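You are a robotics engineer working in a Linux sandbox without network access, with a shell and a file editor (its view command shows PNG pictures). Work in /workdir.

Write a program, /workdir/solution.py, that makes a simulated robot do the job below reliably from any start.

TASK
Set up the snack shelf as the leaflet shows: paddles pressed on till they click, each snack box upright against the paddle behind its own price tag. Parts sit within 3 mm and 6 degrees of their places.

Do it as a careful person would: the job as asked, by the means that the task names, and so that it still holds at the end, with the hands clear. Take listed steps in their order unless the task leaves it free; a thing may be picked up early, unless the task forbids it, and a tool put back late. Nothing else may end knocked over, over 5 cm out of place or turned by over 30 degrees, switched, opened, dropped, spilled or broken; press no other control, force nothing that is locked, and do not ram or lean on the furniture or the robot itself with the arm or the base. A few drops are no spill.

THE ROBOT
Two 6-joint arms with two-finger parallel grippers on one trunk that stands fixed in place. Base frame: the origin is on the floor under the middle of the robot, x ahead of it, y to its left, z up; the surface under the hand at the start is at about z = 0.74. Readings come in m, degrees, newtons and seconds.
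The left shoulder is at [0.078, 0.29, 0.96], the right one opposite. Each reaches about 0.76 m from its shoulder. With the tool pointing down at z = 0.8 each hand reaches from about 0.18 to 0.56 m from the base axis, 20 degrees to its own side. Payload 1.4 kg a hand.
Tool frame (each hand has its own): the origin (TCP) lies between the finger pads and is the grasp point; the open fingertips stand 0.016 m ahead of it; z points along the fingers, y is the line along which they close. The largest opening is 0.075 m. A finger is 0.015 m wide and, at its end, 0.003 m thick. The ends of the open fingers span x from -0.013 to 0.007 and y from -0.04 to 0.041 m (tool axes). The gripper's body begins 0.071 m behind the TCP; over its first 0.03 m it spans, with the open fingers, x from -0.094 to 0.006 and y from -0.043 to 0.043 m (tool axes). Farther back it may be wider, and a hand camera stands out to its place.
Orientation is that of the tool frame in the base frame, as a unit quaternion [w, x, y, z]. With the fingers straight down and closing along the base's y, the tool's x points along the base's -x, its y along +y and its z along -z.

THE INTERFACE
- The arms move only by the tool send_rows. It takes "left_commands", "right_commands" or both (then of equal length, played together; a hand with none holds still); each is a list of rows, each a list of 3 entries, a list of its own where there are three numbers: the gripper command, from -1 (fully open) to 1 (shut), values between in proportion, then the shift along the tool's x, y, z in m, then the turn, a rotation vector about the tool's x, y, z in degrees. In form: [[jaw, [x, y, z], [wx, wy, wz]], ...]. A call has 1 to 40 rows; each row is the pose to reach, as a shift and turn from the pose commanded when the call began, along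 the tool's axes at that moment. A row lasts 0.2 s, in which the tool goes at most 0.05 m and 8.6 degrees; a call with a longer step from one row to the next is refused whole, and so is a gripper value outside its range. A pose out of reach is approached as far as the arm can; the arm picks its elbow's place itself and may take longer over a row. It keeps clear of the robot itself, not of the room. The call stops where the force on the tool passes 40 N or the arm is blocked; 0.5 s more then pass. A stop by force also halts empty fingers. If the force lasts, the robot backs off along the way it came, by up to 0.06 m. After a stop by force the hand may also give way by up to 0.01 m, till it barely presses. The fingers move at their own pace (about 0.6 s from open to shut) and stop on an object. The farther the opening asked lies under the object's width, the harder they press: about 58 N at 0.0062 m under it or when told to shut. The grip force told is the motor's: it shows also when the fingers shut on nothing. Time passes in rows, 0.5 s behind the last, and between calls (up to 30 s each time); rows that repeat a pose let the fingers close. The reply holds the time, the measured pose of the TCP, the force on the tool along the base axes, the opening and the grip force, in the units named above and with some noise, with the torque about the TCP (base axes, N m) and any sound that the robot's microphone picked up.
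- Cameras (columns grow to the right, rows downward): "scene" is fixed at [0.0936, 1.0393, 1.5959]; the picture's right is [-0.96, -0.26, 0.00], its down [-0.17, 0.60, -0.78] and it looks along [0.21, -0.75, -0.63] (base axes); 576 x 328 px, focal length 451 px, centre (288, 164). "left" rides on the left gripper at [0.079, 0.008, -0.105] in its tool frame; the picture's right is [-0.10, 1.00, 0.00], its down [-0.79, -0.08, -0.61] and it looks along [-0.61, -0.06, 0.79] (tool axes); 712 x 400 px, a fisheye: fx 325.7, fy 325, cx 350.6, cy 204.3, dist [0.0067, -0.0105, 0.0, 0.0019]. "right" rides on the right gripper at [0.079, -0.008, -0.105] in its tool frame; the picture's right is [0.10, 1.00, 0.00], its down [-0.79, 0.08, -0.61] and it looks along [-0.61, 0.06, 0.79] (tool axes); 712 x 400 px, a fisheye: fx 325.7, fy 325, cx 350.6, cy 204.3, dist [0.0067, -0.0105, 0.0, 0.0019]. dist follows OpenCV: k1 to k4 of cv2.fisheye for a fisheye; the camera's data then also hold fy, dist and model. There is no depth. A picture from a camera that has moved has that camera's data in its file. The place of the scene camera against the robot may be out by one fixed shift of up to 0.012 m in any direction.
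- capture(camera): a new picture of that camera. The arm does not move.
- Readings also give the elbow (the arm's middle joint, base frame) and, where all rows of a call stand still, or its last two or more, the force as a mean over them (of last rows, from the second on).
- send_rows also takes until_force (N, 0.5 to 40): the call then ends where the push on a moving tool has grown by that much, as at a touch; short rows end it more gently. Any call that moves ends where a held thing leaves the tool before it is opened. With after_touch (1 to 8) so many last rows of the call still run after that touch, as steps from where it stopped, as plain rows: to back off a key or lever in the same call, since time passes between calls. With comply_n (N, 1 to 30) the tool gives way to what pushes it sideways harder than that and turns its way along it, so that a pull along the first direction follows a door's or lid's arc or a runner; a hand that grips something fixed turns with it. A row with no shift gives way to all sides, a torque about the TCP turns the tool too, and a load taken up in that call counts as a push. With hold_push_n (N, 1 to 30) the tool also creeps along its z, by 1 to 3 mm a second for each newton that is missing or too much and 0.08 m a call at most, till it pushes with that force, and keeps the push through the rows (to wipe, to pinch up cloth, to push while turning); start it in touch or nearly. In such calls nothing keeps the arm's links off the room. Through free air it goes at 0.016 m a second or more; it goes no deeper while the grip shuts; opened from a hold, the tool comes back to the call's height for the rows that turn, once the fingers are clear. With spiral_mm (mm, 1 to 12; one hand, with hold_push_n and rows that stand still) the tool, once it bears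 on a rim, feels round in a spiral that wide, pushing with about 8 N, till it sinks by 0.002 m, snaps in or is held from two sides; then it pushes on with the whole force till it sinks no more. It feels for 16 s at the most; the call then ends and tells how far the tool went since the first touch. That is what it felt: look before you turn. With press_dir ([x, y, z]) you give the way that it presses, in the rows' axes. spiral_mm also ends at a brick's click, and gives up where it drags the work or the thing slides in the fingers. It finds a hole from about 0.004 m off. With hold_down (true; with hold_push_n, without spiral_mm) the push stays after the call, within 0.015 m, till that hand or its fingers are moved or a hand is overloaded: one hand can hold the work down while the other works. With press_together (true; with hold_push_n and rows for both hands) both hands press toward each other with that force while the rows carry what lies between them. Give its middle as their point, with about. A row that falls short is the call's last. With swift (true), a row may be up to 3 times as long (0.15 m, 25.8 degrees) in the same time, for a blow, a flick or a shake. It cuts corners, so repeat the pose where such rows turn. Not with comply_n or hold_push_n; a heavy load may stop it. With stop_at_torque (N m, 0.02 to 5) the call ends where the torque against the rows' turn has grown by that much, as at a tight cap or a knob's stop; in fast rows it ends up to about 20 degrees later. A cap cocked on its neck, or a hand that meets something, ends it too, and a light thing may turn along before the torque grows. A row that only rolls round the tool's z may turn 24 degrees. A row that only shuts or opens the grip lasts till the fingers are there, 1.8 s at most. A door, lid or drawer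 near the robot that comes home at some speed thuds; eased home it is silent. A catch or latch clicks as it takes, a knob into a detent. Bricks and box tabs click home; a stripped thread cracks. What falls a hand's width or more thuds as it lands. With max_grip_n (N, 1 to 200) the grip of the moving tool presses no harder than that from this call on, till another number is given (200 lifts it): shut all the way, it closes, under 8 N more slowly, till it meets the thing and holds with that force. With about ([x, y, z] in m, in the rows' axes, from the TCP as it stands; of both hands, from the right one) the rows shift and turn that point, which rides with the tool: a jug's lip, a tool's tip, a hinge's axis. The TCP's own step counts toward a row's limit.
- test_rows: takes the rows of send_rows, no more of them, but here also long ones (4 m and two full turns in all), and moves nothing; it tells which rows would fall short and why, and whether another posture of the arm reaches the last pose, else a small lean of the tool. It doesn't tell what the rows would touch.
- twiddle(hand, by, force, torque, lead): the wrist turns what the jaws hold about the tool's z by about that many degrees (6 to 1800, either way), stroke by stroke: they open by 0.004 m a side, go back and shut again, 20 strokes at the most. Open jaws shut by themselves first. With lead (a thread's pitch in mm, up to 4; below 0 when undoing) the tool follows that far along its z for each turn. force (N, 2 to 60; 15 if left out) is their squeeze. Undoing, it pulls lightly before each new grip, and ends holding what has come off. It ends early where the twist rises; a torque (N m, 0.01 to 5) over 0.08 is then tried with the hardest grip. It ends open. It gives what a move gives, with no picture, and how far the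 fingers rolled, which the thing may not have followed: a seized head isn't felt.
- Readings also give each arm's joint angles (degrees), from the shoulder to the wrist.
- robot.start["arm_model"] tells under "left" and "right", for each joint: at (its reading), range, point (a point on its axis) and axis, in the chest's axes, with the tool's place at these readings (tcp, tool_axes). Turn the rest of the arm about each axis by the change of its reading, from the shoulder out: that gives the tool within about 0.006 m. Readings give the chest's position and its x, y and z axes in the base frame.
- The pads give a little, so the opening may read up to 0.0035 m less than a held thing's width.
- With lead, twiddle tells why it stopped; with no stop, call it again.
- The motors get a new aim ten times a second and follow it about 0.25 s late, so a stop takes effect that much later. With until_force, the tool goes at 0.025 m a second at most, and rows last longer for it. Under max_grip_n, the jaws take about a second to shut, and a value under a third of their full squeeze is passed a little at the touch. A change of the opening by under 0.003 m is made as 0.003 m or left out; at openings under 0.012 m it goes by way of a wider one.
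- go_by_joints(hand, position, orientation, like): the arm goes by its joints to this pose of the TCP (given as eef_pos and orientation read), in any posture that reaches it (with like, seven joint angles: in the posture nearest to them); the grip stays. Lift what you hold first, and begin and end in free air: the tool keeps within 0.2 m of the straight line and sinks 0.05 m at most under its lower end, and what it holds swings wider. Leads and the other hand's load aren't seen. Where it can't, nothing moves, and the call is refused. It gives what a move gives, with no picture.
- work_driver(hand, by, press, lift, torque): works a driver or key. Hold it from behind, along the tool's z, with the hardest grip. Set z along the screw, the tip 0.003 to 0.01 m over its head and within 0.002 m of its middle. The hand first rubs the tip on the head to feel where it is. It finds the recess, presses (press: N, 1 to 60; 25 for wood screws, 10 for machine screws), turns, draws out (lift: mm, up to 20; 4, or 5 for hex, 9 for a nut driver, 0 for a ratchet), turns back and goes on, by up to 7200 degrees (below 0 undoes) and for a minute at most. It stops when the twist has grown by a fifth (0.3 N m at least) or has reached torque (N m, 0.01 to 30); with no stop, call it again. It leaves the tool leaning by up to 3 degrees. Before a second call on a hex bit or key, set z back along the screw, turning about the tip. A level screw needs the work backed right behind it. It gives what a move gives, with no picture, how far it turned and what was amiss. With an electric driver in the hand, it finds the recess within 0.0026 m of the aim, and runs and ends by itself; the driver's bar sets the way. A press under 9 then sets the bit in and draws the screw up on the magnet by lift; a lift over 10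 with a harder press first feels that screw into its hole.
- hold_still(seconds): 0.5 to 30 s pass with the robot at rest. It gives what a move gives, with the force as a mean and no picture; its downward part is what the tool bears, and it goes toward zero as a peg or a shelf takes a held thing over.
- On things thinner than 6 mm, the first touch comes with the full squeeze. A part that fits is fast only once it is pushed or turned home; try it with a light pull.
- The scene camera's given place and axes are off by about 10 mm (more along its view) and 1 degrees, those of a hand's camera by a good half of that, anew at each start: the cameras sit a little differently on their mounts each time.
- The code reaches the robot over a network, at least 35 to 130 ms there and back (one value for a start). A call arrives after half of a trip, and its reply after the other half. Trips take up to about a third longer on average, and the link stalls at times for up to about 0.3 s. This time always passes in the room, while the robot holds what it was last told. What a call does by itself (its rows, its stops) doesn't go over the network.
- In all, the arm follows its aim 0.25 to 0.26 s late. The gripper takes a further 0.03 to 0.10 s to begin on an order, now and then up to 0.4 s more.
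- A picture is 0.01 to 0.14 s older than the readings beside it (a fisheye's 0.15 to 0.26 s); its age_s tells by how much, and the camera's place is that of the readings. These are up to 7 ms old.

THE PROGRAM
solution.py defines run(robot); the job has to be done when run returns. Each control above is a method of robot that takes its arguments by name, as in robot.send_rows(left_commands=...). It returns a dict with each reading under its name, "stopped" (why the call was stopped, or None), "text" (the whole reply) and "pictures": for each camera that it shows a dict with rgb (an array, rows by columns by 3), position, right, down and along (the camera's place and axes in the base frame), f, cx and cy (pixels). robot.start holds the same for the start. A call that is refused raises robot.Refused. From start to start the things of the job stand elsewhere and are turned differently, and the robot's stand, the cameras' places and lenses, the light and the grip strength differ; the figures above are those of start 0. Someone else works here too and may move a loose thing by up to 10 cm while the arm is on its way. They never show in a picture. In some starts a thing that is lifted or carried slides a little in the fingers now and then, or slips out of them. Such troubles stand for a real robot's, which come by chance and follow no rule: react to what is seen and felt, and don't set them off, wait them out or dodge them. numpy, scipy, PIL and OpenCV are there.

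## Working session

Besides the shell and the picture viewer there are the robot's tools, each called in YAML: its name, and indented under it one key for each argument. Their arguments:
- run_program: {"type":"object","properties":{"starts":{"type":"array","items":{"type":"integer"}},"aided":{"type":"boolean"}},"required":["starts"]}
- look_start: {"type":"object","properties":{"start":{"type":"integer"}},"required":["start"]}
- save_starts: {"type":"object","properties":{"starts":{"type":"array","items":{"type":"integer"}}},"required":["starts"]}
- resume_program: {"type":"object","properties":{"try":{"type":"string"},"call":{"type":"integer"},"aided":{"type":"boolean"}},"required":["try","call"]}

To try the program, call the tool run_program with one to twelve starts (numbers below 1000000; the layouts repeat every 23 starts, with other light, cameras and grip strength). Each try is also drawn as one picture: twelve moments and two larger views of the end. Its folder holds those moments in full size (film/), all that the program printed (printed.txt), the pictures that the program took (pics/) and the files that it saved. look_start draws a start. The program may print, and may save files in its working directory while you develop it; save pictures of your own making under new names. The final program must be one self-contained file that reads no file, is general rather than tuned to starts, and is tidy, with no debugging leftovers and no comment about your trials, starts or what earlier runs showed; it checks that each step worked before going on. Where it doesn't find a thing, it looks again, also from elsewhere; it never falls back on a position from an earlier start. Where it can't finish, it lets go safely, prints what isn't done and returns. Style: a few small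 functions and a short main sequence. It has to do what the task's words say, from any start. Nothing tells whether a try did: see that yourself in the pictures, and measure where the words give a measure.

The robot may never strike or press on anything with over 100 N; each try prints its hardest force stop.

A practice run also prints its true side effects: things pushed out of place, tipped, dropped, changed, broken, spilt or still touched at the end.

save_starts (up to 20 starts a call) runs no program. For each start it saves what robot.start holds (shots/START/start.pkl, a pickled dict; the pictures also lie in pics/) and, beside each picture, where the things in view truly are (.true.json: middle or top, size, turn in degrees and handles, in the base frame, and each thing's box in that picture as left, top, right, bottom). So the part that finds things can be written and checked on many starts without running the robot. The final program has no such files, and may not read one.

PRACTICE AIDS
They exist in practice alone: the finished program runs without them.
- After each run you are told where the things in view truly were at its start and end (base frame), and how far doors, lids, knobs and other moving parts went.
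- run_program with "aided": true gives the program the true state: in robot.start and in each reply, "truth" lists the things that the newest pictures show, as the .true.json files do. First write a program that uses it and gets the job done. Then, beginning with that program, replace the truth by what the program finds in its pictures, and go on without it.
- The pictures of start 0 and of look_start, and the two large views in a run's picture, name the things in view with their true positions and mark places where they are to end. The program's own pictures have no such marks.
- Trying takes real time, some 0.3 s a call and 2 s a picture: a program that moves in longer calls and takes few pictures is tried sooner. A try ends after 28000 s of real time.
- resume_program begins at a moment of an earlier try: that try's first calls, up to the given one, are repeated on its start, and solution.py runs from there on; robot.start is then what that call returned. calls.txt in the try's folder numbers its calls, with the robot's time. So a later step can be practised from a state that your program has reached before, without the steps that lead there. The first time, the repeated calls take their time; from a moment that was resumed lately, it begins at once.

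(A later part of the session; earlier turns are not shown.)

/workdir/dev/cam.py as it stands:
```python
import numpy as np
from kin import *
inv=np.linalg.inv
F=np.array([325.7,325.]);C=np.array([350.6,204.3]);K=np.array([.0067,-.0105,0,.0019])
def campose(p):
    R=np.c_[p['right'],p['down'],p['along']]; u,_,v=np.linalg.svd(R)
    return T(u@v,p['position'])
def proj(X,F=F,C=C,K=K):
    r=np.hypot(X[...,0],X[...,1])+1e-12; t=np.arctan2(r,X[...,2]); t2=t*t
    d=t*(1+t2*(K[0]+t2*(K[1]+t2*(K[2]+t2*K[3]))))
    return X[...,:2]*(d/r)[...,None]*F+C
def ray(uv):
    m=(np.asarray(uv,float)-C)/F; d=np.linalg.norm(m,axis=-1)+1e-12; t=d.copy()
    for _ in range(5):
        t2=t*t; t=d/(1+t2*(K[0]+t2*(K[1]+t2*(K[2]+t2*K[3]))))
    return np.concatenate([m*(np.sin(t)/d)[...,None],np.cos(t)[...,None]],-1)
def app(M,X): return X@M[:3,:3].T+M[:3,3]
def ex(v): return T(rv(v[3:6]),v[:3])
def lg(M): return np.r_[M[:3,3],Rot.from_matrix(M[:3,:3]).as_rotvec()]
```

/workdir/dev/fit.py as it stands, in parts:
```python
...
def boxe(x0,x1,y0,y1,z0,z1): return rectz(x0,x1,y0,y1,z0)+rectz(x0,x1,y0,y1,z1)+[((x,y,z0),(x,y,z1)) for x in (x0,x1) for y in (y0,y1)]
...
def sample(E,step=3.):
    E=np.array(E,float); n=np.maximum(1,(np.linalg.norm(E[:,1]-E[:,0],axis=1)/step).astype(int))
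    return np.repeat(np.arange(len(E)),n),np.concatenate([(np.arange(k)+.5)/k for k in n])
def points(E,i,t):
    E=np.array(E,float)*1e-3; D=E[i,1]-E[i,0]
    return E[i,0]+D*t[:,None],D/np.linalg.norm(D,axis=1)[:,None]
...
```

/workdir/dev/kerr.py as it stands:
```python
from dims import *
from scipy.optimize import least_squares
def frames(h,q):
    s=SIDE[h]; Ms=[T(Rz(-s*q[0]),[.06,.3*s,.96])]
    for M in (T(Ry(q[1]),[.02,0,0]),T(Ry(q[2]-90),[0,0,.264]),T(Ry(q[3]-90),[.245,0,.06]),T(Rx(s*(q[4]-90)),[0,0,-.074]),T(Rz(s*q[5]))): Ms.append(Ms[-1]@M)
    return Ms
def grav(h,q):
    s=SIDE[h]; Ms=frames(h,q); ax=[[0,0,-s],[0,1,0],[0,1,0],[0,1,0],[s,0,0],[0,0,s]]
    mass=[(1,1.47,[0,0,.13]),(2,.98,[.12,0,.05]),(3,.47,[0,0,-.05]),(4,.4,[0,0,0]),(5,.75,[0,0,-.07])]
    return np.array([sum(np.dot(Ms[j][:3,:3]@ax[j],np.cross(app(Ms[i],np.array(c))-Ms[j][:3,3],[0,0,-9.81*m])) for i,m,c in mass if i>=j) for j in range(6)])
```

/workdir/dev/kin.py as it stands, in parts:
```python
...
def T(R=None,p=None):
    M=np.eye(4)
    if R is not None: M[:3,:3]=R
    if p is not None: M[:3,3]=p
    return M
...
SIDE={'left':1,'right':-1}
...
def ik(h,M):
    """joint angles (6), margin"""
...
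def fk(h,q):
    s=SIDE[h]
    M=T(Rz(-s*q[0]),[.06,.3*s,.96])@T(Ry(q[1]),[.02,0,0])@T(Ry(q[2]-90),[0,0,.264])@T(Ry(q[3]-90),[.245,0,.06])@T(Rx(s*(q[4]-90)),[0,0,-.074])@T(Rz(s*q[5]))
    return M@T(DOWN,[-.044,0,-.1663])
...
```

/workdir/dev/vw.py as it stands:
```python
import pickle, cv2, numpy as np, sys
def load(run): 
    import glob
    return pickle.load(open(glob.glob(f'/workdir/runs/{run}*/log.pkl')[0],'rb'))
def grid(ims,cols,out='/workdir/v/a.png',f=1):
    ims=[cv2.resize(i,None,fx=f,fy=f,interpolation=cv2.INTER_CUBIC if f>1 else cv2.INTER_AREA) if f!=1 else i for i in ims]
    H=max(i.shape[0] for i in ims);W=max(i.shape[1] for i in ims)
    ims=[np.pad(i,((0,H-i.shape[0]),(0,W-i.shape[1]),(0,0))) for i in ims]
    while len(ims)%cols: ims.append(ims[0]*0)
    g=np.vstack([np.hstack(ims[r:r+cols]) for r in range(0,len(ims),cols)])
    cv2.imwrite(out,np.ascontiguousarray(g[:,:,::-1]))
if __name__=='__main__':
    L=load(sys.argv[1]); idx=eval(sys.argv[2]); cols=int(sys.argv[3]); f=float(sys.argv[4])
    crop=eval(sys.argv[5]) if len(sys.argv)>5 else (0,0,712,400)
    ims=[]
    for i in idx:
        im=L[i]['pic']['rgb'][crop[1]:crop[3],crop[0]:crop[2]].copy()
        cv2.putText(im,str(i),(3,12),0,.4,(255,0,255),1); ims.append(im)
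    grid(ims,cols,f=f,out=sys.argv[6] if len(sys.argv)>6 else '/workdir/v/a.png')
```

```bash
cd /workdir; python3 dev/vw.py 008_start0 "range(0,10,1)" 3 0.75; cat > dev/u1.py <<'EOF'
import pickle, numpy as np, sys
from kerr import frames,grav
from kin import *
np.set_printoptions(precision=2,suppress=True,linewidth=170)
def J(h,q):
    s=SIDE[h]; Ms=frames(h,q); ax=[[0,0,-s],[0,1,0],[0,1,0],[0,1,0],[s,0,0],[0,0,s]]; p=fk(h,q)[:3,3]
    return np.array([np.r_[np.cross(M[:3,:3]@a,p-M[:3,3]),M[:3,:3]@a] for M,a in zip(Ms,ax)]).T
import cv2
can=np.full((1000,1500,3),255,np.uint8)
for ri,run in enumerate(('008_start0','008_start3')):
    D=pickle.load(open(f'/workdir/runs/{run}/fr.pkl','rb'))
    for hi,h in enumerate(SIDE):
        d=[x for x in D if x[0]==h]
        u=np.array([x[2] for x in d]); q=np.array([x[3] for x in d]); tau=np.array([J(h,x[3]).T@np.r_[x[5],x[6]] for x in d])
        print(run,h,'K',np.array([np.polyfit(np.radians(u[:,j]-q[:,j]),tau[:,j],1) for j in range(6)]).T, 'res',np.array([np.std(tau[:,j]-np.polyval(np.polyfit(u[:,j]-q[:,j],tau[:,j],1),u[:,j]-q[:,j])) for j in range(6)]))
        print('ik-vs-read',np.std([ik(h,x[4])[0]-x[3] for x in d],0),np.mean([ik(h,x[4])[0]-x[3] for x in d],0),np.std([(fk(h,x[3])-x[4])[:3,3]*1e3 for x in d],0),np.mean([(fk(h,x[3])-x[4])[:3,3]*1e3 for x in d],0))
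        for j in range(6):
            for seg in (0,1):
                U=u[seg*60:seg*60+60,j]; Q=q[seg*60:seg*60+60,j]; c=np.array([j*250+125,(ri*2+hi)*250+125])
                P=np.c_[U[1:]-Q[:-1],-(Q[1:]-Q[:-1])*2]*33+c
                cv2.line(can,(c[0]-120,c[1]),(c[0]+120,c[1]),(200,200,200)); 
                for k in range(-3,4): cv2.line(can,(c[0]+k*33,c[1]-120),(c[0]+k*33,c[1]+120),(220,220,220))
                for p in P: cv2.circle(can,tuple(p.astype(int).tolist()),2,((255,0,0),(0,0,255))[seg],-1)
cv2.imwrite('/workdir/v/b.png',can)
EOF
cd dev; python3 u1.py
```

```text
008_start0 left K [[-51.34 -30.67 -73.31 -51.21  -1.89  -7.92]
 [  0.04   0.26   0.61   0.03  -0.01   0.01]] res [0.23 0.99 1.09 0.93 0.15 0.05]
ik-vs-read [0.03 0.06 0.09 0.08 0.06 0.05] [ 0.   -0.01  0.01 -0.02 -0.01  0.  ] [0.22 0.27 0.3 ] [-0.01  0.03  0.02]
008_start0 right K [[ -53.45   -5.8  -106.11  -28.84   -4.47   -3.41]
 [  -0.01    0.27    0.07    0.16   -0.01   -0.  ]] res [0.26 1.22 1.21 1.58 0.15 0.05]
ik-vs-read [0.04 0.06 0.11 0.1  0.06 0.06] [-0.    0.    0.   -0.01  0.01  0.  ] [0.22 0.27 0.3 ] [-0.04  0.03  0.01]
008_start3 left K [[-45.79 -29.62 -72.84 -42.67  -0.09  -8.29]
 [ -0.02   0.34   0.33   0.21   0.01  -0.  ]] res [0.24 0.94 1.07 0.95 0.15 0.05]
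ik-vs-read [0.04 0.06 0.11 0.1  0.06 0.05] [ 0.    0.01 -0.   -0.    0.01  0.01] [0.22 0.27 0.27] [-0.01  0.03  0.03]
008_start3 right K [[ -42.9   -10.85 -115.8   -16.74   -4.59   -4.01]
 [   0.04    0.22    0.2     0.13   -0.01   -0.01]] res [0.28 1.27 1.06 1.55 0.14 0.05]
ik-vs-read [0.04 0.06 0.1  0.09 0.05 0.05] [ 0.01 -0.    0.   -0.01  0.    0.  ] [0.21 0.26 0.26] [-0.   -0.04 -0.02]
```

View /workdir/v/a.png

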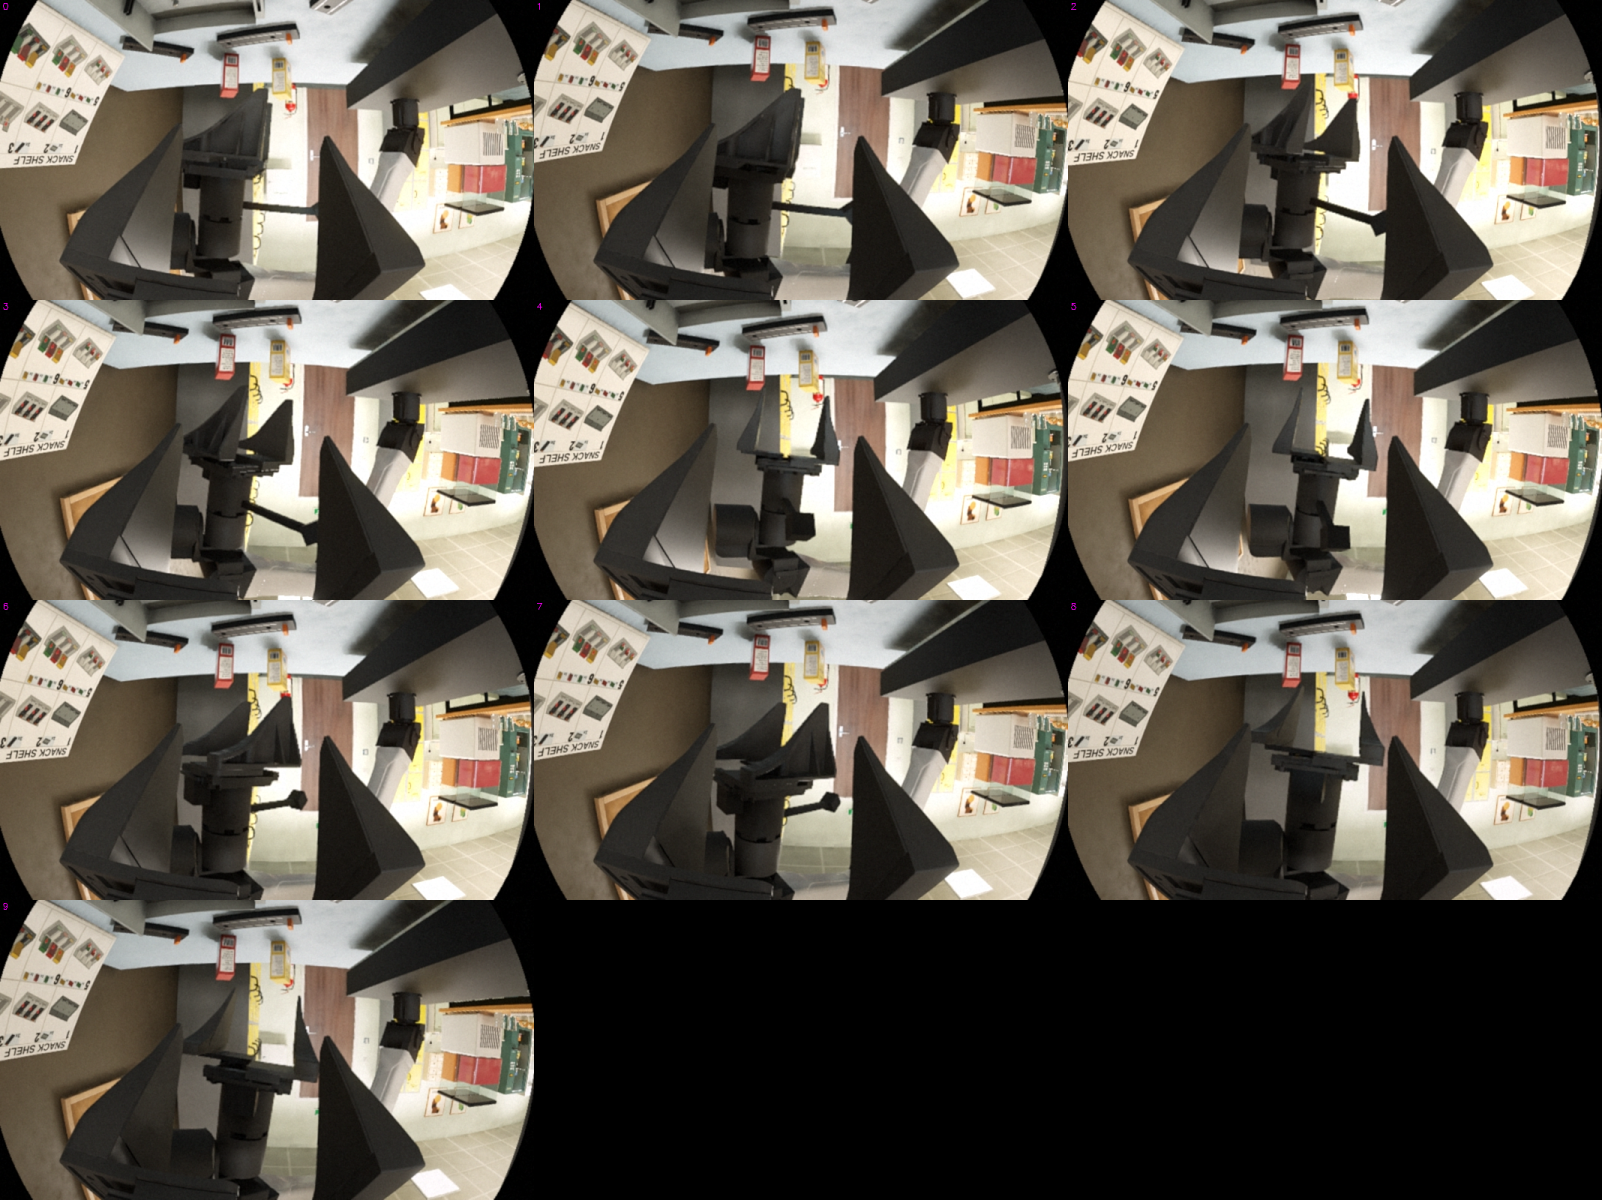

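View /workdir/v/b.png

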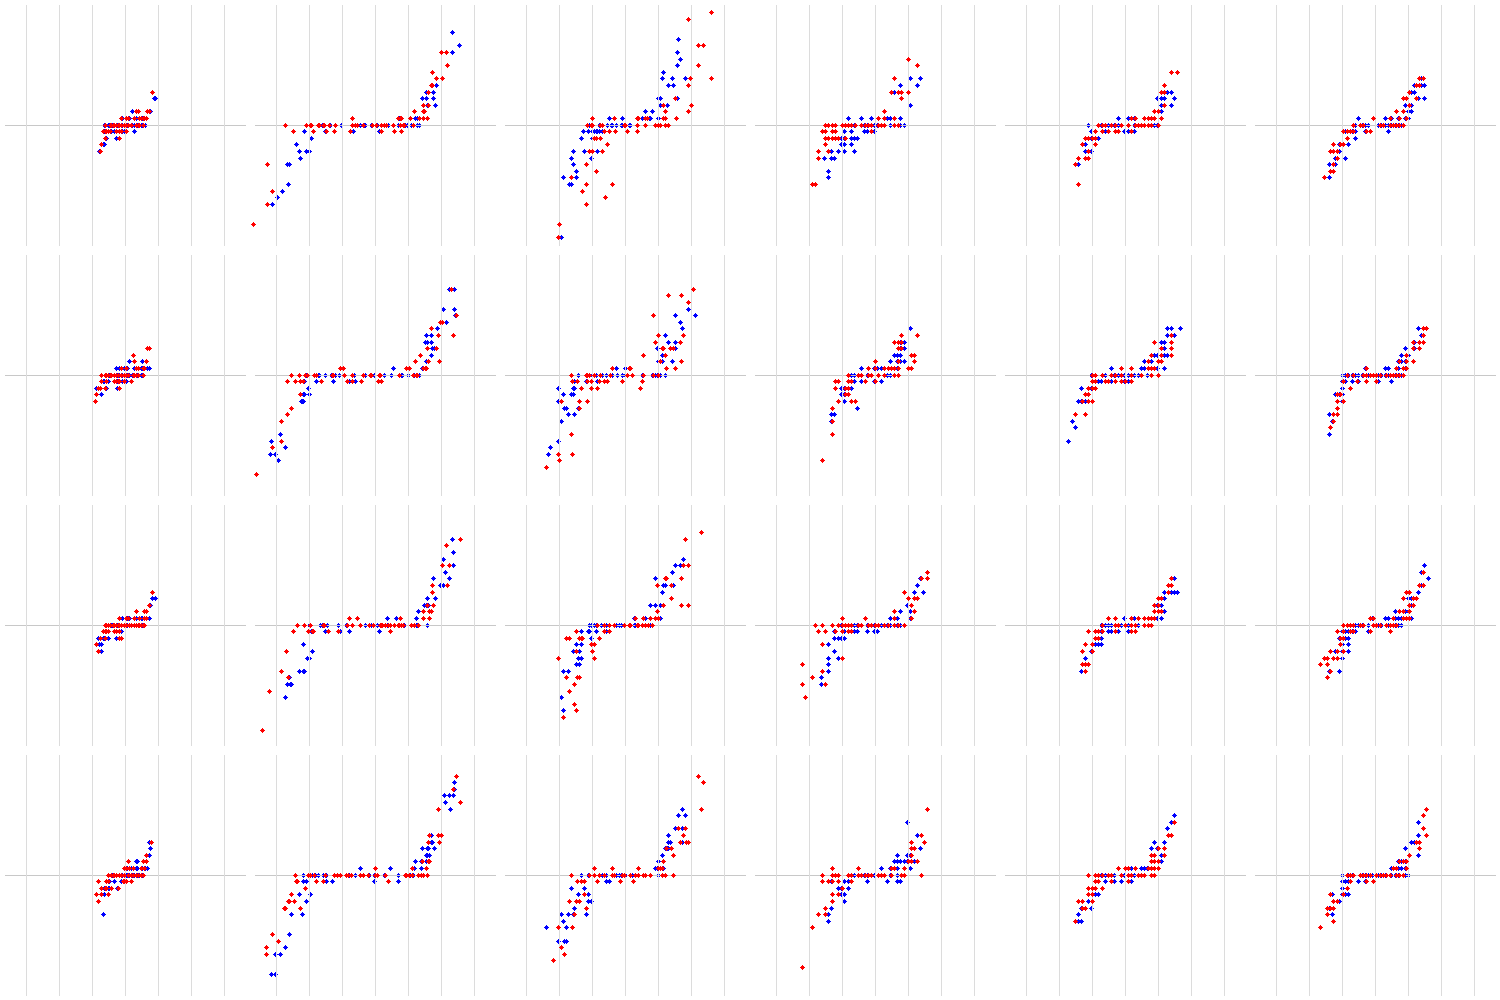

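```bash
cd /workdir/dev; cat > u2.py <<'EOF'
import pickle, numpy as np, sys
from kerr import frames,grav
from kin import *
from scipy.optimize import least_squares
np.set_printoptions(precision=2,suppress=True,linewidth=170)
def J(h,q):
    s=SIDE[h]; Ms=frames(h,q); ax=[[0,0,-s],[0,1,0],[0,1,0],[0,1,0],[s,0,0],[0,0,s]]; p=fk(h,q)[:3,3]
    return np.array([np.r_[np.cross(M[:3,:3]@a,p-M[:3,3]),M[:3,:3]@a] for M,a in zip(Ms,ax)]).T
for run in ('008_start0','008_start3'):
    D=pickle.load(open(f'/workdir/runs/{run}/fr.pkl','rb'))
    for h in SIDE:
        d=[x for x in D if x[0]==h]
        e=np.radians([x[2]-x[3] for x in d]); Js=np.array([J(h,x[3]) for x in d]); F=np.array([np.r_[x[5],x[6]] for x in d])
        def m3(k): return np.einsum('nij,nj->ni',np.linalg.pinv(Js[:,:3].transpose(0,2,1)),-e*k[:6]+k[6:12])
        s=least_squares(lambda k:np.r_[(m3(k)-F[:,:3]).ravel(),k[6:]*.1],np.r_[80,80,80,10,10,10,np.zeros(6)]); print(run,h,'3d',s.x,np.std(s.fun))
        def m6(k):
            Jt=Js.transpose(0,2,1); H=Js@Jt+np.diag([k[12]**2]*3+[k[13]**2]*3)
            return np.linalg.solve(H,np.einsum('nij,nj->ni',Js,-e*k[:6]+k[6:12])[...,None])[...,0]
        s=least_squares(lambda k:np.r_[((m6(k)-F)*[1,1,1,10,10,10]).ravel(),k[6:12]*.1],np.r_[80,80,80,10,10,10,np.zeros(6),.05,1]); print(run,h,'6d',s.x,np.std(s.fun[:720].reshape(-1,6),0))
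EOF
python3 u2.py
cat > u3.py <<'EOF'
from fit import *; from vw import *
L=load('008_start0'); ims=[]
for k in (1,5,7,9):
    l=L[k]; M=inv(campose(l['pic']))@l['other']; im=cv2.resize((255*(l['pic']['rgb']/255.)**.55).astype(np.uint8),None,fx=3,fy=3,interpolation=cv2.INTER_CUBIC)
    for b,c in (((-94,6,-43,43,-101,-71),(255,0,0)),((67,91,-4,20,-117,-93),(0,255,0)),((-74,-14,-30,30,-166,-101),(0,0,255)),((-2,2,-40,40,14,16),(255,0,255))):
        E=boxe(*b); X,_=points(E,*sample(E,2))
        for u in proj(app(M,X)): cv2.circle(im,tuple(np.round(u*3+1).astype(int).tolist()),1,c,-1)
    ims.append(im[300:1200,600:1500])
grid(ims,2,f=.8)
EOF
python3 u3.py
```

```text
008_start0 left 3d [  74.21   56.09   81.93   42.32  -17.04 -114.03    0.15    1.27   -1.28    2.      3.99   13.98] 1.8627964977917544
008_start0 left 6d [43.74 51.56 52.74 48.28 21.24 26.11  0.06  0.26  0.42  0.2   0.02  0.03  0.    1.75] [2.62 0.84 1.79 0.36 0.74 0.29]
008_start0 right 3d [ 57.08  29.1  195.24 118.81   8.48 -45.42   0.05   0.45  -0.71   0.63  -0.25  -1.83] 1.98919217747477
008_start0 right 6d [ 62.11  32.71 205.49 131.72  34.69  64.54   0.02   0.25  -0.42   0.33   0.1   -0.01  -0.09   4.2 ] [2.98 0.91 1.59 0.54 0.66 0.32]
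008_start3 left 3d [  67.63   55.38   78.27   33.58  -30.23 -136.45    0.2     0.93   -0.81    1.37    3.25   10.08] 1.9056364473532392
008_start3 left 6d [37.06 50.24 49.52 40.37 15.42 23.85 -0.01  0.35  0.31  0.31  0.03 -0.01  0.    1.61] [2.73 0.85 1.72 0.38 0.91 0.31]
008_start3 right 3d [ 44.02  27.54 215.52  91.63  20.11 -27.86   0.29   0.15  -0.01   0.1   -1.02  -6.51] 1.701202807465247
008_start3 right 6d [ 60.73  33.7  243.01 109.71  49.    56.91   0.05   0.2   -0.12   0.21   0.02  -0.05  -0.13   3.5 ] [2.49 0.91 1.35 0.4  0.63 0.28]
```

View /workdir/v/a.png

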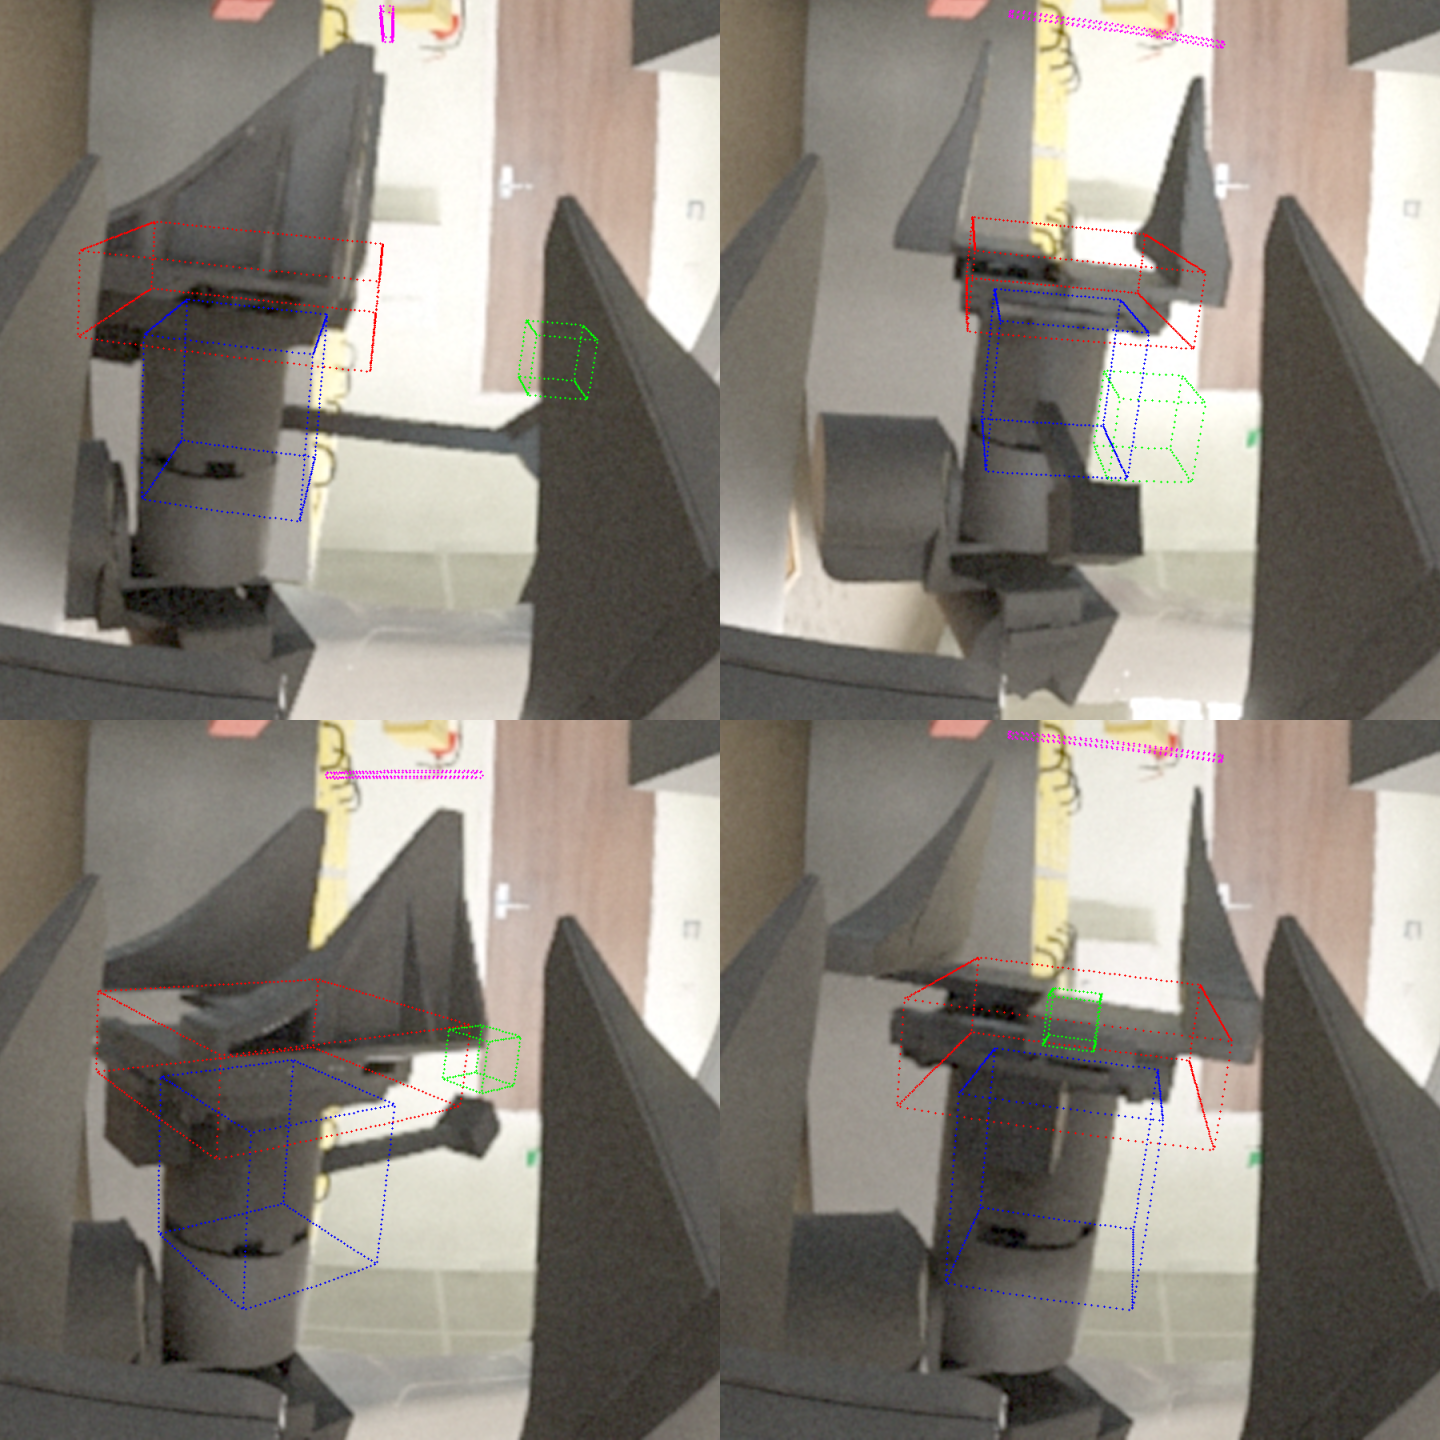

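```bash
mkdir -p /workdir/src; cd /workdir/src; cat > a_geo.py <<'EOF'
"""Sets up the snack shelf: tracks, paddles, dividers, price tags and boxes, in the leaflet's order.

Lengths are in mm and angles in degrees. The world frame is the base frame raised to the table top.
A thing's own frame has its origin under its middle, x along its width and y toward its back.
"""
import itertools

import cv2
import numpy as np
from scipy.spatial.transform import Rotation

inv, norm = np.linalg.inv, np.linalg.norm
TABLE = 740
SIDE = {'left': 1, 'right': -1}


# ---------------------------------------------------------------- poses

def move(x=0, y=0, z=0):
    x, y, z = np.broadcast_arrays(x, y, z)
    M = np.tile(np.eye(4), x.shape + (1, 1))
    M[..., :3, 3] = np.stack([x, y, z], -1)
    return M


def turn(axis, angle):
    a = np.radians(angle)
    i, j = (axis + 1) % 3, (axis + 2) % 3
    M = np.tile(np.eye(4), np.shape(a) + (1, 1))
    M[..., i, i] = M[..., j, j] = np.cos(a)
    M[..., j, i], M[..., i, j] = np.sin(a), -np.sin(a)
    return M


def pose_of(step):
    """The pose that a step (shift, rotation vector) stands for."""
    step = np.asarray(step, float)
    M = move(*np.moveaxis(step[..., :3], -1, 0))
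    M[..., :3, :3] = Rotation.from_rotvec(np.radians(step[..., 3:])).as_matrix()
    return M


def step_of(M):
    return np.concatenate([M[..., :3, 3], np.degrees(Rotation.from_matrix(M[..., :3, :3]).as_rotvec())], -1)


def carry(M, points):
    return points @ np.swapaxes(M[..., :3, :3], -1, -2) + M[..., None, :3, 3]


def flat(x, y, yaw):
    return move(x, y) @ turn(2, yaw)


def yaw_of(M):
    return np.degrees(np.arctan2(M[..., 1, 0], M[..., 0, 0]))


def unit(v):
    return v / (norm(v, axis=-1, keepdims=True) + 1e-12)


def grid(*axes):
    return np.array(list(itertools.product(*axes)), float)


# ---------------------------------------------------------------- kinematics

LOW, HIGH = np.array([-143, -83, 7, -83, 7, -113]), np.array([168, 113, 170, 83, 173, 113])
DOWN = turn(1, 180)


def links(side, q):
    """The frames of shoulder, elbow, wrist and tool at joint angles q."""
    q = np.moveaxis(q, -1, 0)
    shoulder = move(60, 300 * side, 220) @ turn(2, -side * q[0]) @ move(20) @ turn(1, q[1])
    elbow = shoulder @ move(z=264) @ turn(1, q[2] - 90)
    wrist = elbow @ move(245, 0, 60) @ turn(1, q[3] - 90)
    tool = wrist @ move(z=-74) @ turn(0, side * (q[4] - 90)) @ turn(2, side * q[5]) @ move(-44, 0, -166.3) @ DOWN
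    return shoulder, elbow, wrist, tool


def forward(side, q):
    return links(side, q)[3]


def backward(side, M):
    """Joint angles for the tool pose M; out of reach the arm comes out stretched."""
    x, z = M[..., :3, 0], M[..., :3, 2]
    centre = M[..., :3, 3] - 166.3 * z - 44 * x - [60, 300 * side, 220]
    out = unit(centre * [1, 1, 0])
    across = np.cross([0, 0, 1], out)
    dip = np.arctan2((z * out).sum(-1), z[..., 2]) % (2 * np.pi)
    axis = out * np.cos(dip)[..., None] - np.sin(dip)[..., None] * [0, 0, 1]
    swing = np.arcsin(np.clip((z * across).sum(-1), -1, 1))
    roll = np.arctan2((x * np.cross(z, axis)).sum(-1), (x * axis).sum(-1))
    r, h = (centre * out).sum(-1) - 20 - 74 * np.sin(dip), centre[..., 2] - 74 * np.cos(dip)
    upper, fore = 264, np.hypot(245, 60)
    bend = np.arccos(np.clip((r * r + h * h - upper ** 2 - fore ** 2) / (2 * upper * fore), -1, 1))
    shoulder = np.arctan2(r, h) - np.arctan2(fore * np.sin(bend), upper + fore * np.cos(bend))
    elbow = bend + np.arctan2(60, 245)
    heading = np.arctan2(out[..., 1], out[..., 0])
    return np.degrees(np.stack([-side * heading, shoulder, elbow, dip - shoulder - elbow,
                                np.pi / 2 + side * swing, -side * roll], -1))


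def room(q):
    """Degrees left to the nearest joint limit or to the stretched arm."""
    return np.minimum(np.minimum(q - LOW, HIGH - q).min(-1), q[..., 2] - 28)


def tool_at(point, yaw=0, pitch=0):
    """The tool at point, leaning by pitch from straight down toward the heading yaw."""
    return move(*point) @ turn(2, yaw) @ turn(1, -pitch) @ DOWN


def hand_points(side, gap):
    """Points on the fingers, the gripper's body and the camera, in the tool frame."""
    edges = np.array([[(7, 0, 16), (7, 0, -57)], [(7, 3, 16), (7, 23, -57)], [(-3, 0, 16), (-47, 0, -33)],
                      [(-3, 3, 16), (-47, 12, -33)], [(-47, 5, -33), (-88, 8, -57)]], float)
    along = np.array([0, .1, .2, .33, .5, .75, 1])[:, None, None]
    finger = (edges[:, 0] + along * (edges[:, 1] - edges[:, 0])).reshape(-1, 3) + [0, gap / 2, 0]
    body = grid((-94, -60, -28, 6), (-43, -14, 14, 43), (-60, -90))
    motor = grid((-44, -74, -14), (-25, 25), (-120, -160, -195))
    camera = grid((73, 98), (8 * side - 11, 8 * side + 11), (-101, -127))
    return np.vstack([finger, finger * [1, -1, 1], body, motor, camera, grid((20, 45), [4 * side], [-110])])
EOF
cat > /workdir/dev/p1.py <<'EOF'
import sys,json,glob; sys.path.insert(0,'/workdir/src')
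from a_geo import *
import kin
np.set_printoptions(precision=1,suppress=True,linewidth=190)
for h,s in SIDE.items():
    q=np.array([20,30,70,40,60,-50.]); M=forward(s,q); K=kin.fk(h,q); print(abs(M[:3,3]-K[:3,3]*1e3+[0,0,740]).max(),abs(M-K)[:3,:3].max(),backward(s,M))
BOX=dict(shelf=[(-137,137,-94,94,0,12.5),(-137,137,-94,-80,0,30),(-137,137,89.6,94,0,70),(-137,-134,-94,94,0,40),(134,137,-94,94,0,40),(-50,-40,82,90,0,49),(40,50,82,90,0,49),(-50,-40,-80,-72,0,33),(40,50,-80,-72,0,33)],
 track=[(-21,21,-80,80,0,13.5),(-10,10,59.5,69,0,30)],paddle=[(-27,27,-13,-8.7,0,75),(-16.5,16.5,-9,13,0,24)],divider=[(-1.5,1.5,-84,84,0,62)],tag=[(-25,25,-2,2,0,34)],box=[(-33,33,-18,18,0,95)],block=[(-34,34,-48,48,0,14)],rack=[(-35,35,-60,60,0,20)])
LYING=move(0,37.5,13)@turn(0,90)
def layout(n):
    th={}
    for f in glob.glob(f'/workdir/shots/{n}/pics/*.true.json'):
        for t in json.load(open(f))['things']: th[(t['name'],tuple(t['centre']))]=t
    out=[]
    for t in th.values():
        nm=t['name']; kind=[k for k in('track','paddle','divider','tag','box','shelf') if nm.endswith(k)]
        if nm=='tag block': kind=['block']
        if not kind: continue
        M=move(t['centre'][0]*1e3,t['centre'][1]*1e3,round(t['foot_top_z'][0]*1e3-740))@turn(2,t['yaw'])
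        if t['tilt']>45: M=M@LYING
        out.append([kind[0],nm.split()[0],M])
    D=[o[2] for o in out if o[0]=='divider']; R=(D[0]+D[1])/2; R[2,3]=0; out.append(['rack','',R])
    return out
def hmap(things,margin=3):
    H=np.zeros((600,800),np.float32)
    for k,_,M in things:
        for b in BOX[k]:
            P=carry(M,grid(b[:2],b[2:4],b[4:])); m=np.zeros(H.shape,np.uint8)
            cv2.fillConvexPoly(m,cv2.convexHull(np.round((P[:,1::-1]+[800,0])/2).astype(np.int32)),1); H=np.maximum(H,m*P[:,2].max())
    H[:65]=160
    return cv2.dilate(H.astype(np.float32),np.ones((margin,margin)))
def clear(H,P):
    i=np.round((P[...,:2]+[0,800])/2).astype(int); return (P[...,2]-H[i[...,0].clip(0,599),i[...,1].clip(0,799)]).min(-1)
def fam(name,base,width,points,tilts,extra):
    return [(name,move(*p)@base@turn(2,f)@turn(1,t)@move(0,0,-8)@np.eye(4),width+extra,t,f,p) for p in points for f in(0,180) for t in tilts]
X=DOWN@turn(2,90); Y=DOWN; TI=range(-70,71,10)
GR=dict(track=fam('w',X,42,[(0,y,10) for y in(-55,-30,0,30)],TI,20),
 paddle=fam('w',X,54,[(0,-10,z) for z in (40,58)],TI,18)+fam('p',Y,4,[(0,-11,60)],TI,20)+fam('s',X,33,[(0,3,12)],range(-150,151,10),16)+fam('z',turn(0,90),24,[(0,4,12)],TI,20),
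 divider=fam('p',X,3,[(0,y,47) for y in(-60,-30,0,30,60)],TI,20),
 tag=fam('p',Y,4,[(0,0,27)],TI,16)+fam('w',X,50,[(0,0,27)],TI,18),
 box=fam('w',X,66,[(0,0,75)],TI,9)+fam('p',Y,36,[(0,0,86)],TI,16))
def inside(k,P):
    B=np.array(BOX[k],float).reshape(-1,3,2); return ((P[:,None]>B[:,:,0]-1)&(P[:,None]<B[:,:,1]+1)).all(-1).any()
for k in GR: GR[k]=[g for g in GR[k] if not any(inside(k,carry(g[1],hand_points(1,gap))) for gap in(g[2],g[2]-4))]
def feas(k,poses,H,mar=4):
    G=np.array([g[1] for g in GR[k]]); out=[]
    for s in(1,-1):
        P=np.array([carry(g[1],hand_points(s,g[2])) for g in GR[k]]); M=poses[:,None]@G
        ok=np.minimum(room(backward(s,M)),room(backward(s,move(z=50)@M)))>mar
        i,j=np.nonzero(ok); ok[i,j]=clear(H,carry(poses[i],P[j]))>-.5; out.append(ok)
    return np.hstack(out)
def solve(t,things,goals):
    k=t[0]; H=hmap([o for o in things if o is not t]); F0=feas(k,t[2][None],H)[0]; FG=feas(k,goals,H).any(0); n=len(GR[k])
    nm=lambda F:''.join(sorted({'LR'[j//n]+GR[k][j%n][0] for j in np.nonzero(F)[0]}))
    if (F0&FG).any(): return '1:'+nm(F0&FG)
    if k in('tag','divider') or not F0.any() or not FG.any(): return 'XX:'+nm(F0)+'>'+nm(FG)
    S=flat(*grid(range(220,581,60),range(-360,361,60),range(0,360,30)).T); b=BOX[k][0]
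    S=S[clear(H,carry(S,grid(np.linspace(b[0]-15,b[1]+15,7),np.linspace(b[2]-15,b[3]+25,12),[1])))>0]
    if k=='paddle': S=np.vstack([S,S@LYING])
    F=feas(k,S,H); reach=F0
    for d in(2,3,4):
        reach=F[(F&reach).any(1)].any(0)
        if (reach&FG).any(): return f'{d}:'+nm(F0)
    return 'XXX'
if __name__=='__main__':
  for n in range(23):
    th=layout(n); S=[o for o in th if o[0]=='shelf'][0][2]; out=[]
    for k,places in (('track',[move(x,5,12.5) for x in(90,0,-90)]),('paddle',[move(x,67,26) for x in(-90,0,90)]),('divider',[move(x,5,12.5) for x in(-45,45)]),('tag',[move(x,-87,13) for x in(-90,0,90)]),('box',[move(x,36,26) for x in(-90,0,90)])):
        todo=[o for o in th if o[0]==k]; res=[]
        for i,pl in enumerate(places):
            goals=np.array([S@pl]+([S@pl@turn(2,180)] if k in('tag','divider','box') else []))
            c=[o for o in todo if k not in('tag','box') or o[1]==('yellow','red','green')[i]]
            if not c: res.append('?'); continue
            r=sorted((solve(o,th,goals),j) for j,o in enumerate(c)); o=c[r[0][1]]; o[2]=goals[0]; todo=[x for x in todo if x is not o]; res.append(r[0][0])
        out.append(k[:2]+' '+' '.join(res))
    print(n,' | '.join(out),flush=True)
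EOF
cd /workdir/dev; time python3 p1.py
```

```text
1.1368683772161603e-13 4.440892098500626e-16 [ 20.  30.  70.  40.  60. -50.]
1.1368683772161603e-13 4.440892098500626e-16 [ 20.  30.  70.  40.  60. -50.]
0 tr 1:Lw 2:Lw 2:Lw | pa 1:Rw 1:RpRw 3:Rz | di 1:LpRp 1:Rp | ta 1:Rp 1:LpRp 1:LpRp | bo 1:LpLw 1:LpLw 1:RpRw
1 tr 1:Lw 1:Lw 1:Lw | pa 2:RpRsRw 1:Rw 1:RpRw | di 1:LpRp 1:Rp | ta 1:LpRpRw 1:Rp 1:Rp | bo 1:LpLw 1:LpLw 1:LwRpRw
2 tr XX:Lw> 1:Lw 1:Lw | pa 1:Rw 1:Rw 2:RsRz | di 1:Rp 1:Rp | ta 1:RpRw 1:Rp 1:Rp | bo 1:LpLw 1:LpLw 1:RpRw
3 tr 1:Rw 2:Lw XX:>LwRw | pa 1:Rw 1:Rw 1:Rw | di 1:Rp 1:Rp | ta 1:LpRpRw 1:RpRw 1:RpRw | bo 1:Lw 1:LpLwRp 1:RpRw
4 tr 2:LwRw 1:Lw XX:>LwRw | pa 1:Rw 1:Rw 1:Rw | di 1:Rp 1:Rp | ta 1:RpRw 1:RpRw 1:RpRw | bo 1:LpLw 1:Lw 1:RpRw
5 tr 1:LwRw 2:Lw XX:>LwRw | pa 1:Rw 1:RpRw 2:Rw | di 1:Rp 1:Rp | ta 1:Rp 1:Rp 1:Rp | bo 1:LpLwRw 1:LpLw 1:RpRw
6 tr 1:Rw 1:Lw 1:Lw | pa 1:Rw 2:Rp 1:Rw | di 1:LpRp 1:LpRp | ta 1:RpRw 1:RpRw 1:Rp | bo 1:LpLw 1:LpLw 1:RpRw
7 tr 2:Lw 2:Lw 2:Lw | pa 2:Rw 3:RsRz 3:RsRz | di 1:LpRp 1:LpRp | ta XX:RpRw>Lp 1:Rp 1:Rp | bo 1:LpLw 1:LpLw 1:LwRpRw
8 tr 2:Lw 1:Lw 1:Lw | pa 1:Rw 1:Rw 2:Rs | di 1:Rp 1:Rp | ta 1:RpRw 1:Rp 1:Rp | bo 1:LpLw 1:LpLw 1:RpRw
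9 tr XX:Lw> 1:Rw 1:LwRw | pa 1:RpRw 3:Rs 3:RsRz | di 1:Rp 1:Rp | ta 1:Rp 1:RpRw 1:Rp | bo 1:LpLw 1:LpLw 1:Rp
10 tr 1:Lw 1:Lw 2:Lw | pa 1:Rp 1:Rp 3:Rz | di 1:LpRp 1:LpRp | ta XX:LpLwRpRw>LpRpRw 1:LpLwRpRw 1:LwRpRw | bo 1:LpLw 1:LpLw 1:RpRw
11 tr 2:Lw 2:LwRw XX:>Rw | pa 1:Rw 2:RpRw 2:Rw | di 1:Rp 1:Rp | ta 1:Rp 1:Rp 1:Rp | bo 1:Lp 1:LpLw 1:RpRw
12 tr XX:Lw> 2:Lw 1:Lw | pa 1:RpRw 1:RpRw 3:Rz | di 1:Rp XX:Rp>Lp | ta 1:RpRw 1:RpRw 1:Rp | bo 1:LpLwRp 1:LpLw 1:Rp
13 tr 2:Lw 1:Lw XX:>LwRw | pa 1:Rw XX:>LpLwRpRw 1:Rw | di 1:Rp 1:Rp | ta 1:RpRw 1:RpRw 1:RpRw | bo 1:LpLw 1:LwRp 1:Rw
14 tr 1:Lw 1:Lw 2:Lw | pa 1:Lp 1:Rw 1:Rw | di 1:LpRp 1:LpRp | ta XX:RpRw>Lp 1:Rp 1:RpRw | bo 1:LpLw 1:LpLw 1:LwRpRw
15 tr 1:Lw 1:Lw 2:LwRw | pa 1:Rw 3:Rs 2:Rw | di 1:LpRp 1:Rp | ta 1:RpRw 1:Rp 1:RpRw | bo 1:LpLw 1:Lw 1:RpRw
16 tr 1:Rw 1:Lw 1:Lw | pa 1:Rw 1:Rw 1:Rw | di 1:LpRp 1:LpRp | ta 1:RpRw 1:RpRw 1:Rp | bo 1:LpLw 1:Lw 1:Rw
17 tr 1:Rw 1:Lw 2:Lw | pa 1:Rw 1:Rw 2:Rs | di 1:Rp 1:Rp | ta 1:RpRw 1:Rp 1:Rp | bo 1:LpLw 1:Lw 1:RpRw
18 tr 1:Lw 1:Lw 1:Lw | pa 2:RpRsRw 3:Rs 3:RsRz | di 1:LpRp 1:LpRp | ta 1:LpLwRw 1:LpLw 1:LpRp | bo 1:LpLw 1:LpLw 1:Rw
19 tr 1:LwRw 2:Lw XX:>LwRw | pa 1:RpRw 1:Rw 3:RsRz | di 1:LpRp 1:Rp | ta 1:LpRp 1:Rp 1:RpRw | bo 1:LpLw 1:LpLw 1:RpRw
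20 tr 1:Lw 1:Lw 1:Lw | pa 2:RpRw 1:Rw 2:RsRz | di 1:LpRp 1:LpRp | ta 1:LpRp 1:Rp 1:Rp | bo 1:Lw 1:LpLw 1:LwRpRw
21 tr 1:Lw 1:Lw 1:Lw | pa 1:RpRw 2:RsRz 3:RsRz | di 1:LpRp 1:LpRp | ta 1:LpRp 1:Rp 1:RpRw | bo 1:LpLw 1:LpLw 1:RpRw
22 tr 1:Lw 1:LwRw 1:Lw | pa 1:Rw 1:Rw 3:RsRz | di 1:LpRp 1:Rp | ta 1:Rp 1:Rp 1:Rp | bo 1:LpLw 1:LpLw 1:RpRw
real	1m15.433s
user	1m3.954s
sys	0m11.404s
```

```bash
cd /workdir/dev; python3 - <<'EOF'
s=open('p1.py').read()
s=s.replace("GR=dict(track=fam('w',X,42,[(0,y,10) for y in(-55,-30,0,30)],TI,20),","GR=dict(track=fam('w',X,42,[(0,y,10) for y in(-60,-30,0,30,60)],TI,16)+fam('p',Y,10,[(0,64,24)],TI,14),")
s=s.replace("paddle=fam('w',X,54,[(0,-10,z) for z in (40,58)],TI,18)","paddle=fam('w',X,54,[(0,-10,z) for z in (40,58)],TI,18)+fam('n',X,54,[(0,-10,66)],TI,8)")
s=s.replace("for x in(-45,45)]","for x in sorted((-45,45),key=lambda x:-norm((S@move(x))[:2,3]-[60,-300]))]")
s=s.replace("TI=range(-70,71,10)","TI=np.arange(-70,71,7.)")
s=s.replace("for n in range(23):","for n in eval(sys.argv[1]):")
open('p1.py','w').write(s)
EOF
time python3 p1.py "[2,3,4,5,7,9,10,11,12,13,14,19]"
```

```text
1.1368683772161603e-13 4.440892098500626e-16 [ 20.  30.  70.  40.  60. -50.]
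1.1368683772161603e-13 4.440892098500626e-16 [ 20.  30.  70.  40.  60. -50.]
2 tr 1:Lw 1:Lw 2:LpLw | pa 1:RnRw 1:RnRw 2:RsRz | di 1:Rp 1:Rp | ta 1:RpRw 1:Rp 1:Rp | bo 1:LpLw 1:LpLw 1:RpRw
3 tr 1:Rw 2:LpLw XX:>LwRw | pa 1:RnRw 1:RnRw 1:RnRw | di 1:Rp 1:Rp | ta 1:LpRpRw 1:RpRw 1:RpRw | bo 1:LpLw 1:LpLwRp 1:RpRw
4 tr 1:Rw 1:Lw XX:>LwRw | pa 1:RnRw 1:RnRw 1:RnRw | di 1:Rp 1:Rp | ta 1:RpRw 1:RpRw 1:RpRw | bo 1:LpLw 1:LpLw 1:RpRw
5 tr 1:LwRw 2:Lw XX:>LwRw | pa 1:RnRw 1:RnRw 2:RnRw | di 1:Rp 1:Rp | ta 1:Rp 1:Rp 1:Rp | bo 1:LpLwRw 1:LpLw 1:RpRw
7 tr 2:LpLw 2:LpLw 2:LpLw | pa 2:RnRw 3:RsRz 3:RsRz | di 1:LpRp 1:LpRp | ta XX:RpRw>LpLwRw 1:Rp 1:Rp | bo 1:LpLw 1:LpLw 1:LwRpRw
9 tr XX:LpLwRpRw> 1:Rw 2:Lw | pa 1:RnRpRw 3:Rs 3:RsRz | di 1:Rp 1:Rp | ta 1:Rp 1:RpRw 1:Rp | bo 1:LpLw 1:LpLw 1:Rp
10 tr 1:Lw 1:Lw 2:LpLw | pa 1:Rp 1:RnRp 3:Rz | di 1:LpRp 1:LpRp | ta XX:LpLwRpRw>Lp 1:LpLwRpRw 1:LwRpRw | bo 1:LpLw 1:LpLw 1:RpRw
11 tr 2:LpLw 2:LpLwRw XX:>Rw | pa 1:RnRw 2:Rn 2:RnRpRw | di 1:Rp 1:Rp | ta 1:Rp 1:Rp 1:Rp | bo 1:Lp 1:LpLw 1:RpRw
12 tr XX:LpLw> 2:Lw 2:Lw | pa 1:RnRpRw 1:RnRpRw 3:Rz | di XX:Rp>Lp 1:Rp | ta 1:RpRw 1:RpRw 1:Rp | bo 1:LpLwRp 1:LpLw 1:Rp
13 tr 2:LpLw 1:Lw XX:>LwRw | pa 1:Rn 1:RnRw 1:RnRw | di 1:Rp 1:Rp | ta 1:RpRw 1:RpRw 1:RpRw | bo 1:LpLw 1:LpLwRp 1:Rw
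14 tr 1:Lw 1:Lw 2:LpLw | pa 1:Lp 1:RnRw 1:RnRw | di 1:LpRp 1:LpRp | ta XX:RpRw>Lp 1:Rp 1:RpRw | bo 1:LpLw 1:LpLw 1:LwRpRw
19 tr 1:LwRw 2:LpLw XX:>LwRw | pa 1:RnRpRw 1:RnRw 3:RsRz | di 1:LpRp 1:LpRp | ta 1:LpRp 1:Rp 1:RpRw | bo 1:LpLw 1:LpLw 1:RpRw
real	0m57.596s
user	0m47.344s
sys	0m10.440s
```

```bash
cd /workdir/dev; python3 - <<'EOF'
s=open('p1.py').read()
s=s.replace("(0,y,10) for y in(-60","(0,y,12) for y in(-60").replace("(0,64,24)","(0,64,26)").replace("(0,3,12)","(0,3,12)")
open('p1.py','w').write(s)
EOF
time python3 p1.py "[3,4,5,9,11,12,13,19]"
```

```text
1.1368683772161603e-13 4.440892098500626e-16 [ 20.  30.  70.  40.  60. -50.]
1.1368683772161603e-13 4.440892098500626e-16 [ 20.  30.  70.  40.  60. -50.]
3 tr 1:Rw 2:Lp 1:Lw | pa 1:RnRw 1:RnRw 1:RnRw | di 1:Rp 1:Rp | ta 1:LpRpRw 1:RpRw 1:RpRw | bo 1:LpLw 1:LpLwRp 1:RpRw
4 tr 1:Rw 1:Lw 2:Rp | pa 1:RnRw 1:RnRw 1:RnRw | di 1:Rp 1:Rp | ta 1:RpRw 1:RpRw 1:RpRw | bo 1:LpLw 1:LpLw 1:RpRw
5 tr 1:LwRw 2:Lp 2:LpLw | pa 1:RnRw 1:RnRw 2:RnRw | di 1:Rp 1:Rp | ta 1:Rp 1:Rp 1:Rp | bo 1:LpLwRw 1:LpLw 1:RpRw
9 tr XX:LpLw> 1:LwRw 1:Rw | pa 1:RnRpRw 3:Rs 3:RsRz | di 1:Rp 1:Rp | ta 1:Rp 1:RpRw 1:Rp | bo 1:LpLw 1:LpLw 1:Rp
11 tr 1:Rw 2:LpLwRpRw 2:Lw | pa 1:RnRw 2:Rn 2:RnRpRw | di 1:Rp 1:Rp | ta 1:Rp 1:Rp 1:Rp | bo 1:Lp 1:LpLw 1:RpRw
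12 tr XX:LpLw> 1:Rw 2:Lw | pa 1:RnRpRw 1:RnRpRw 3:Rz | di XX:Rp>Lp 1:Rp | ta 1:RpRw 1:RpRw 1:Rp | bo 1:LpLwRp 1:LpLw 1:Rp
13 tr 2:Lp 1:Lw 2:LpLwRp | pa 1:Rn 1:RnRw 1:RnRw | di 1:Rp 1:Rp | ta 1:RpRw 1:RpRw 1:RpRw | bo 1:LpLw 1:LpLwRp 1:Rw
19 tr 1:LwRw 2:LpLwRp 2:LpRp | pa 1:RnRpRw 1:RnRw 3:RsRz | di 1:LpRp 1:LpRp | ta 1:LpRp 1:Rp 1:RpRw | bo 1:LpLw 1:LpLw 1:RpRw
real	0m40.360s
user	0m32.432s
sys	0m8.104s
```

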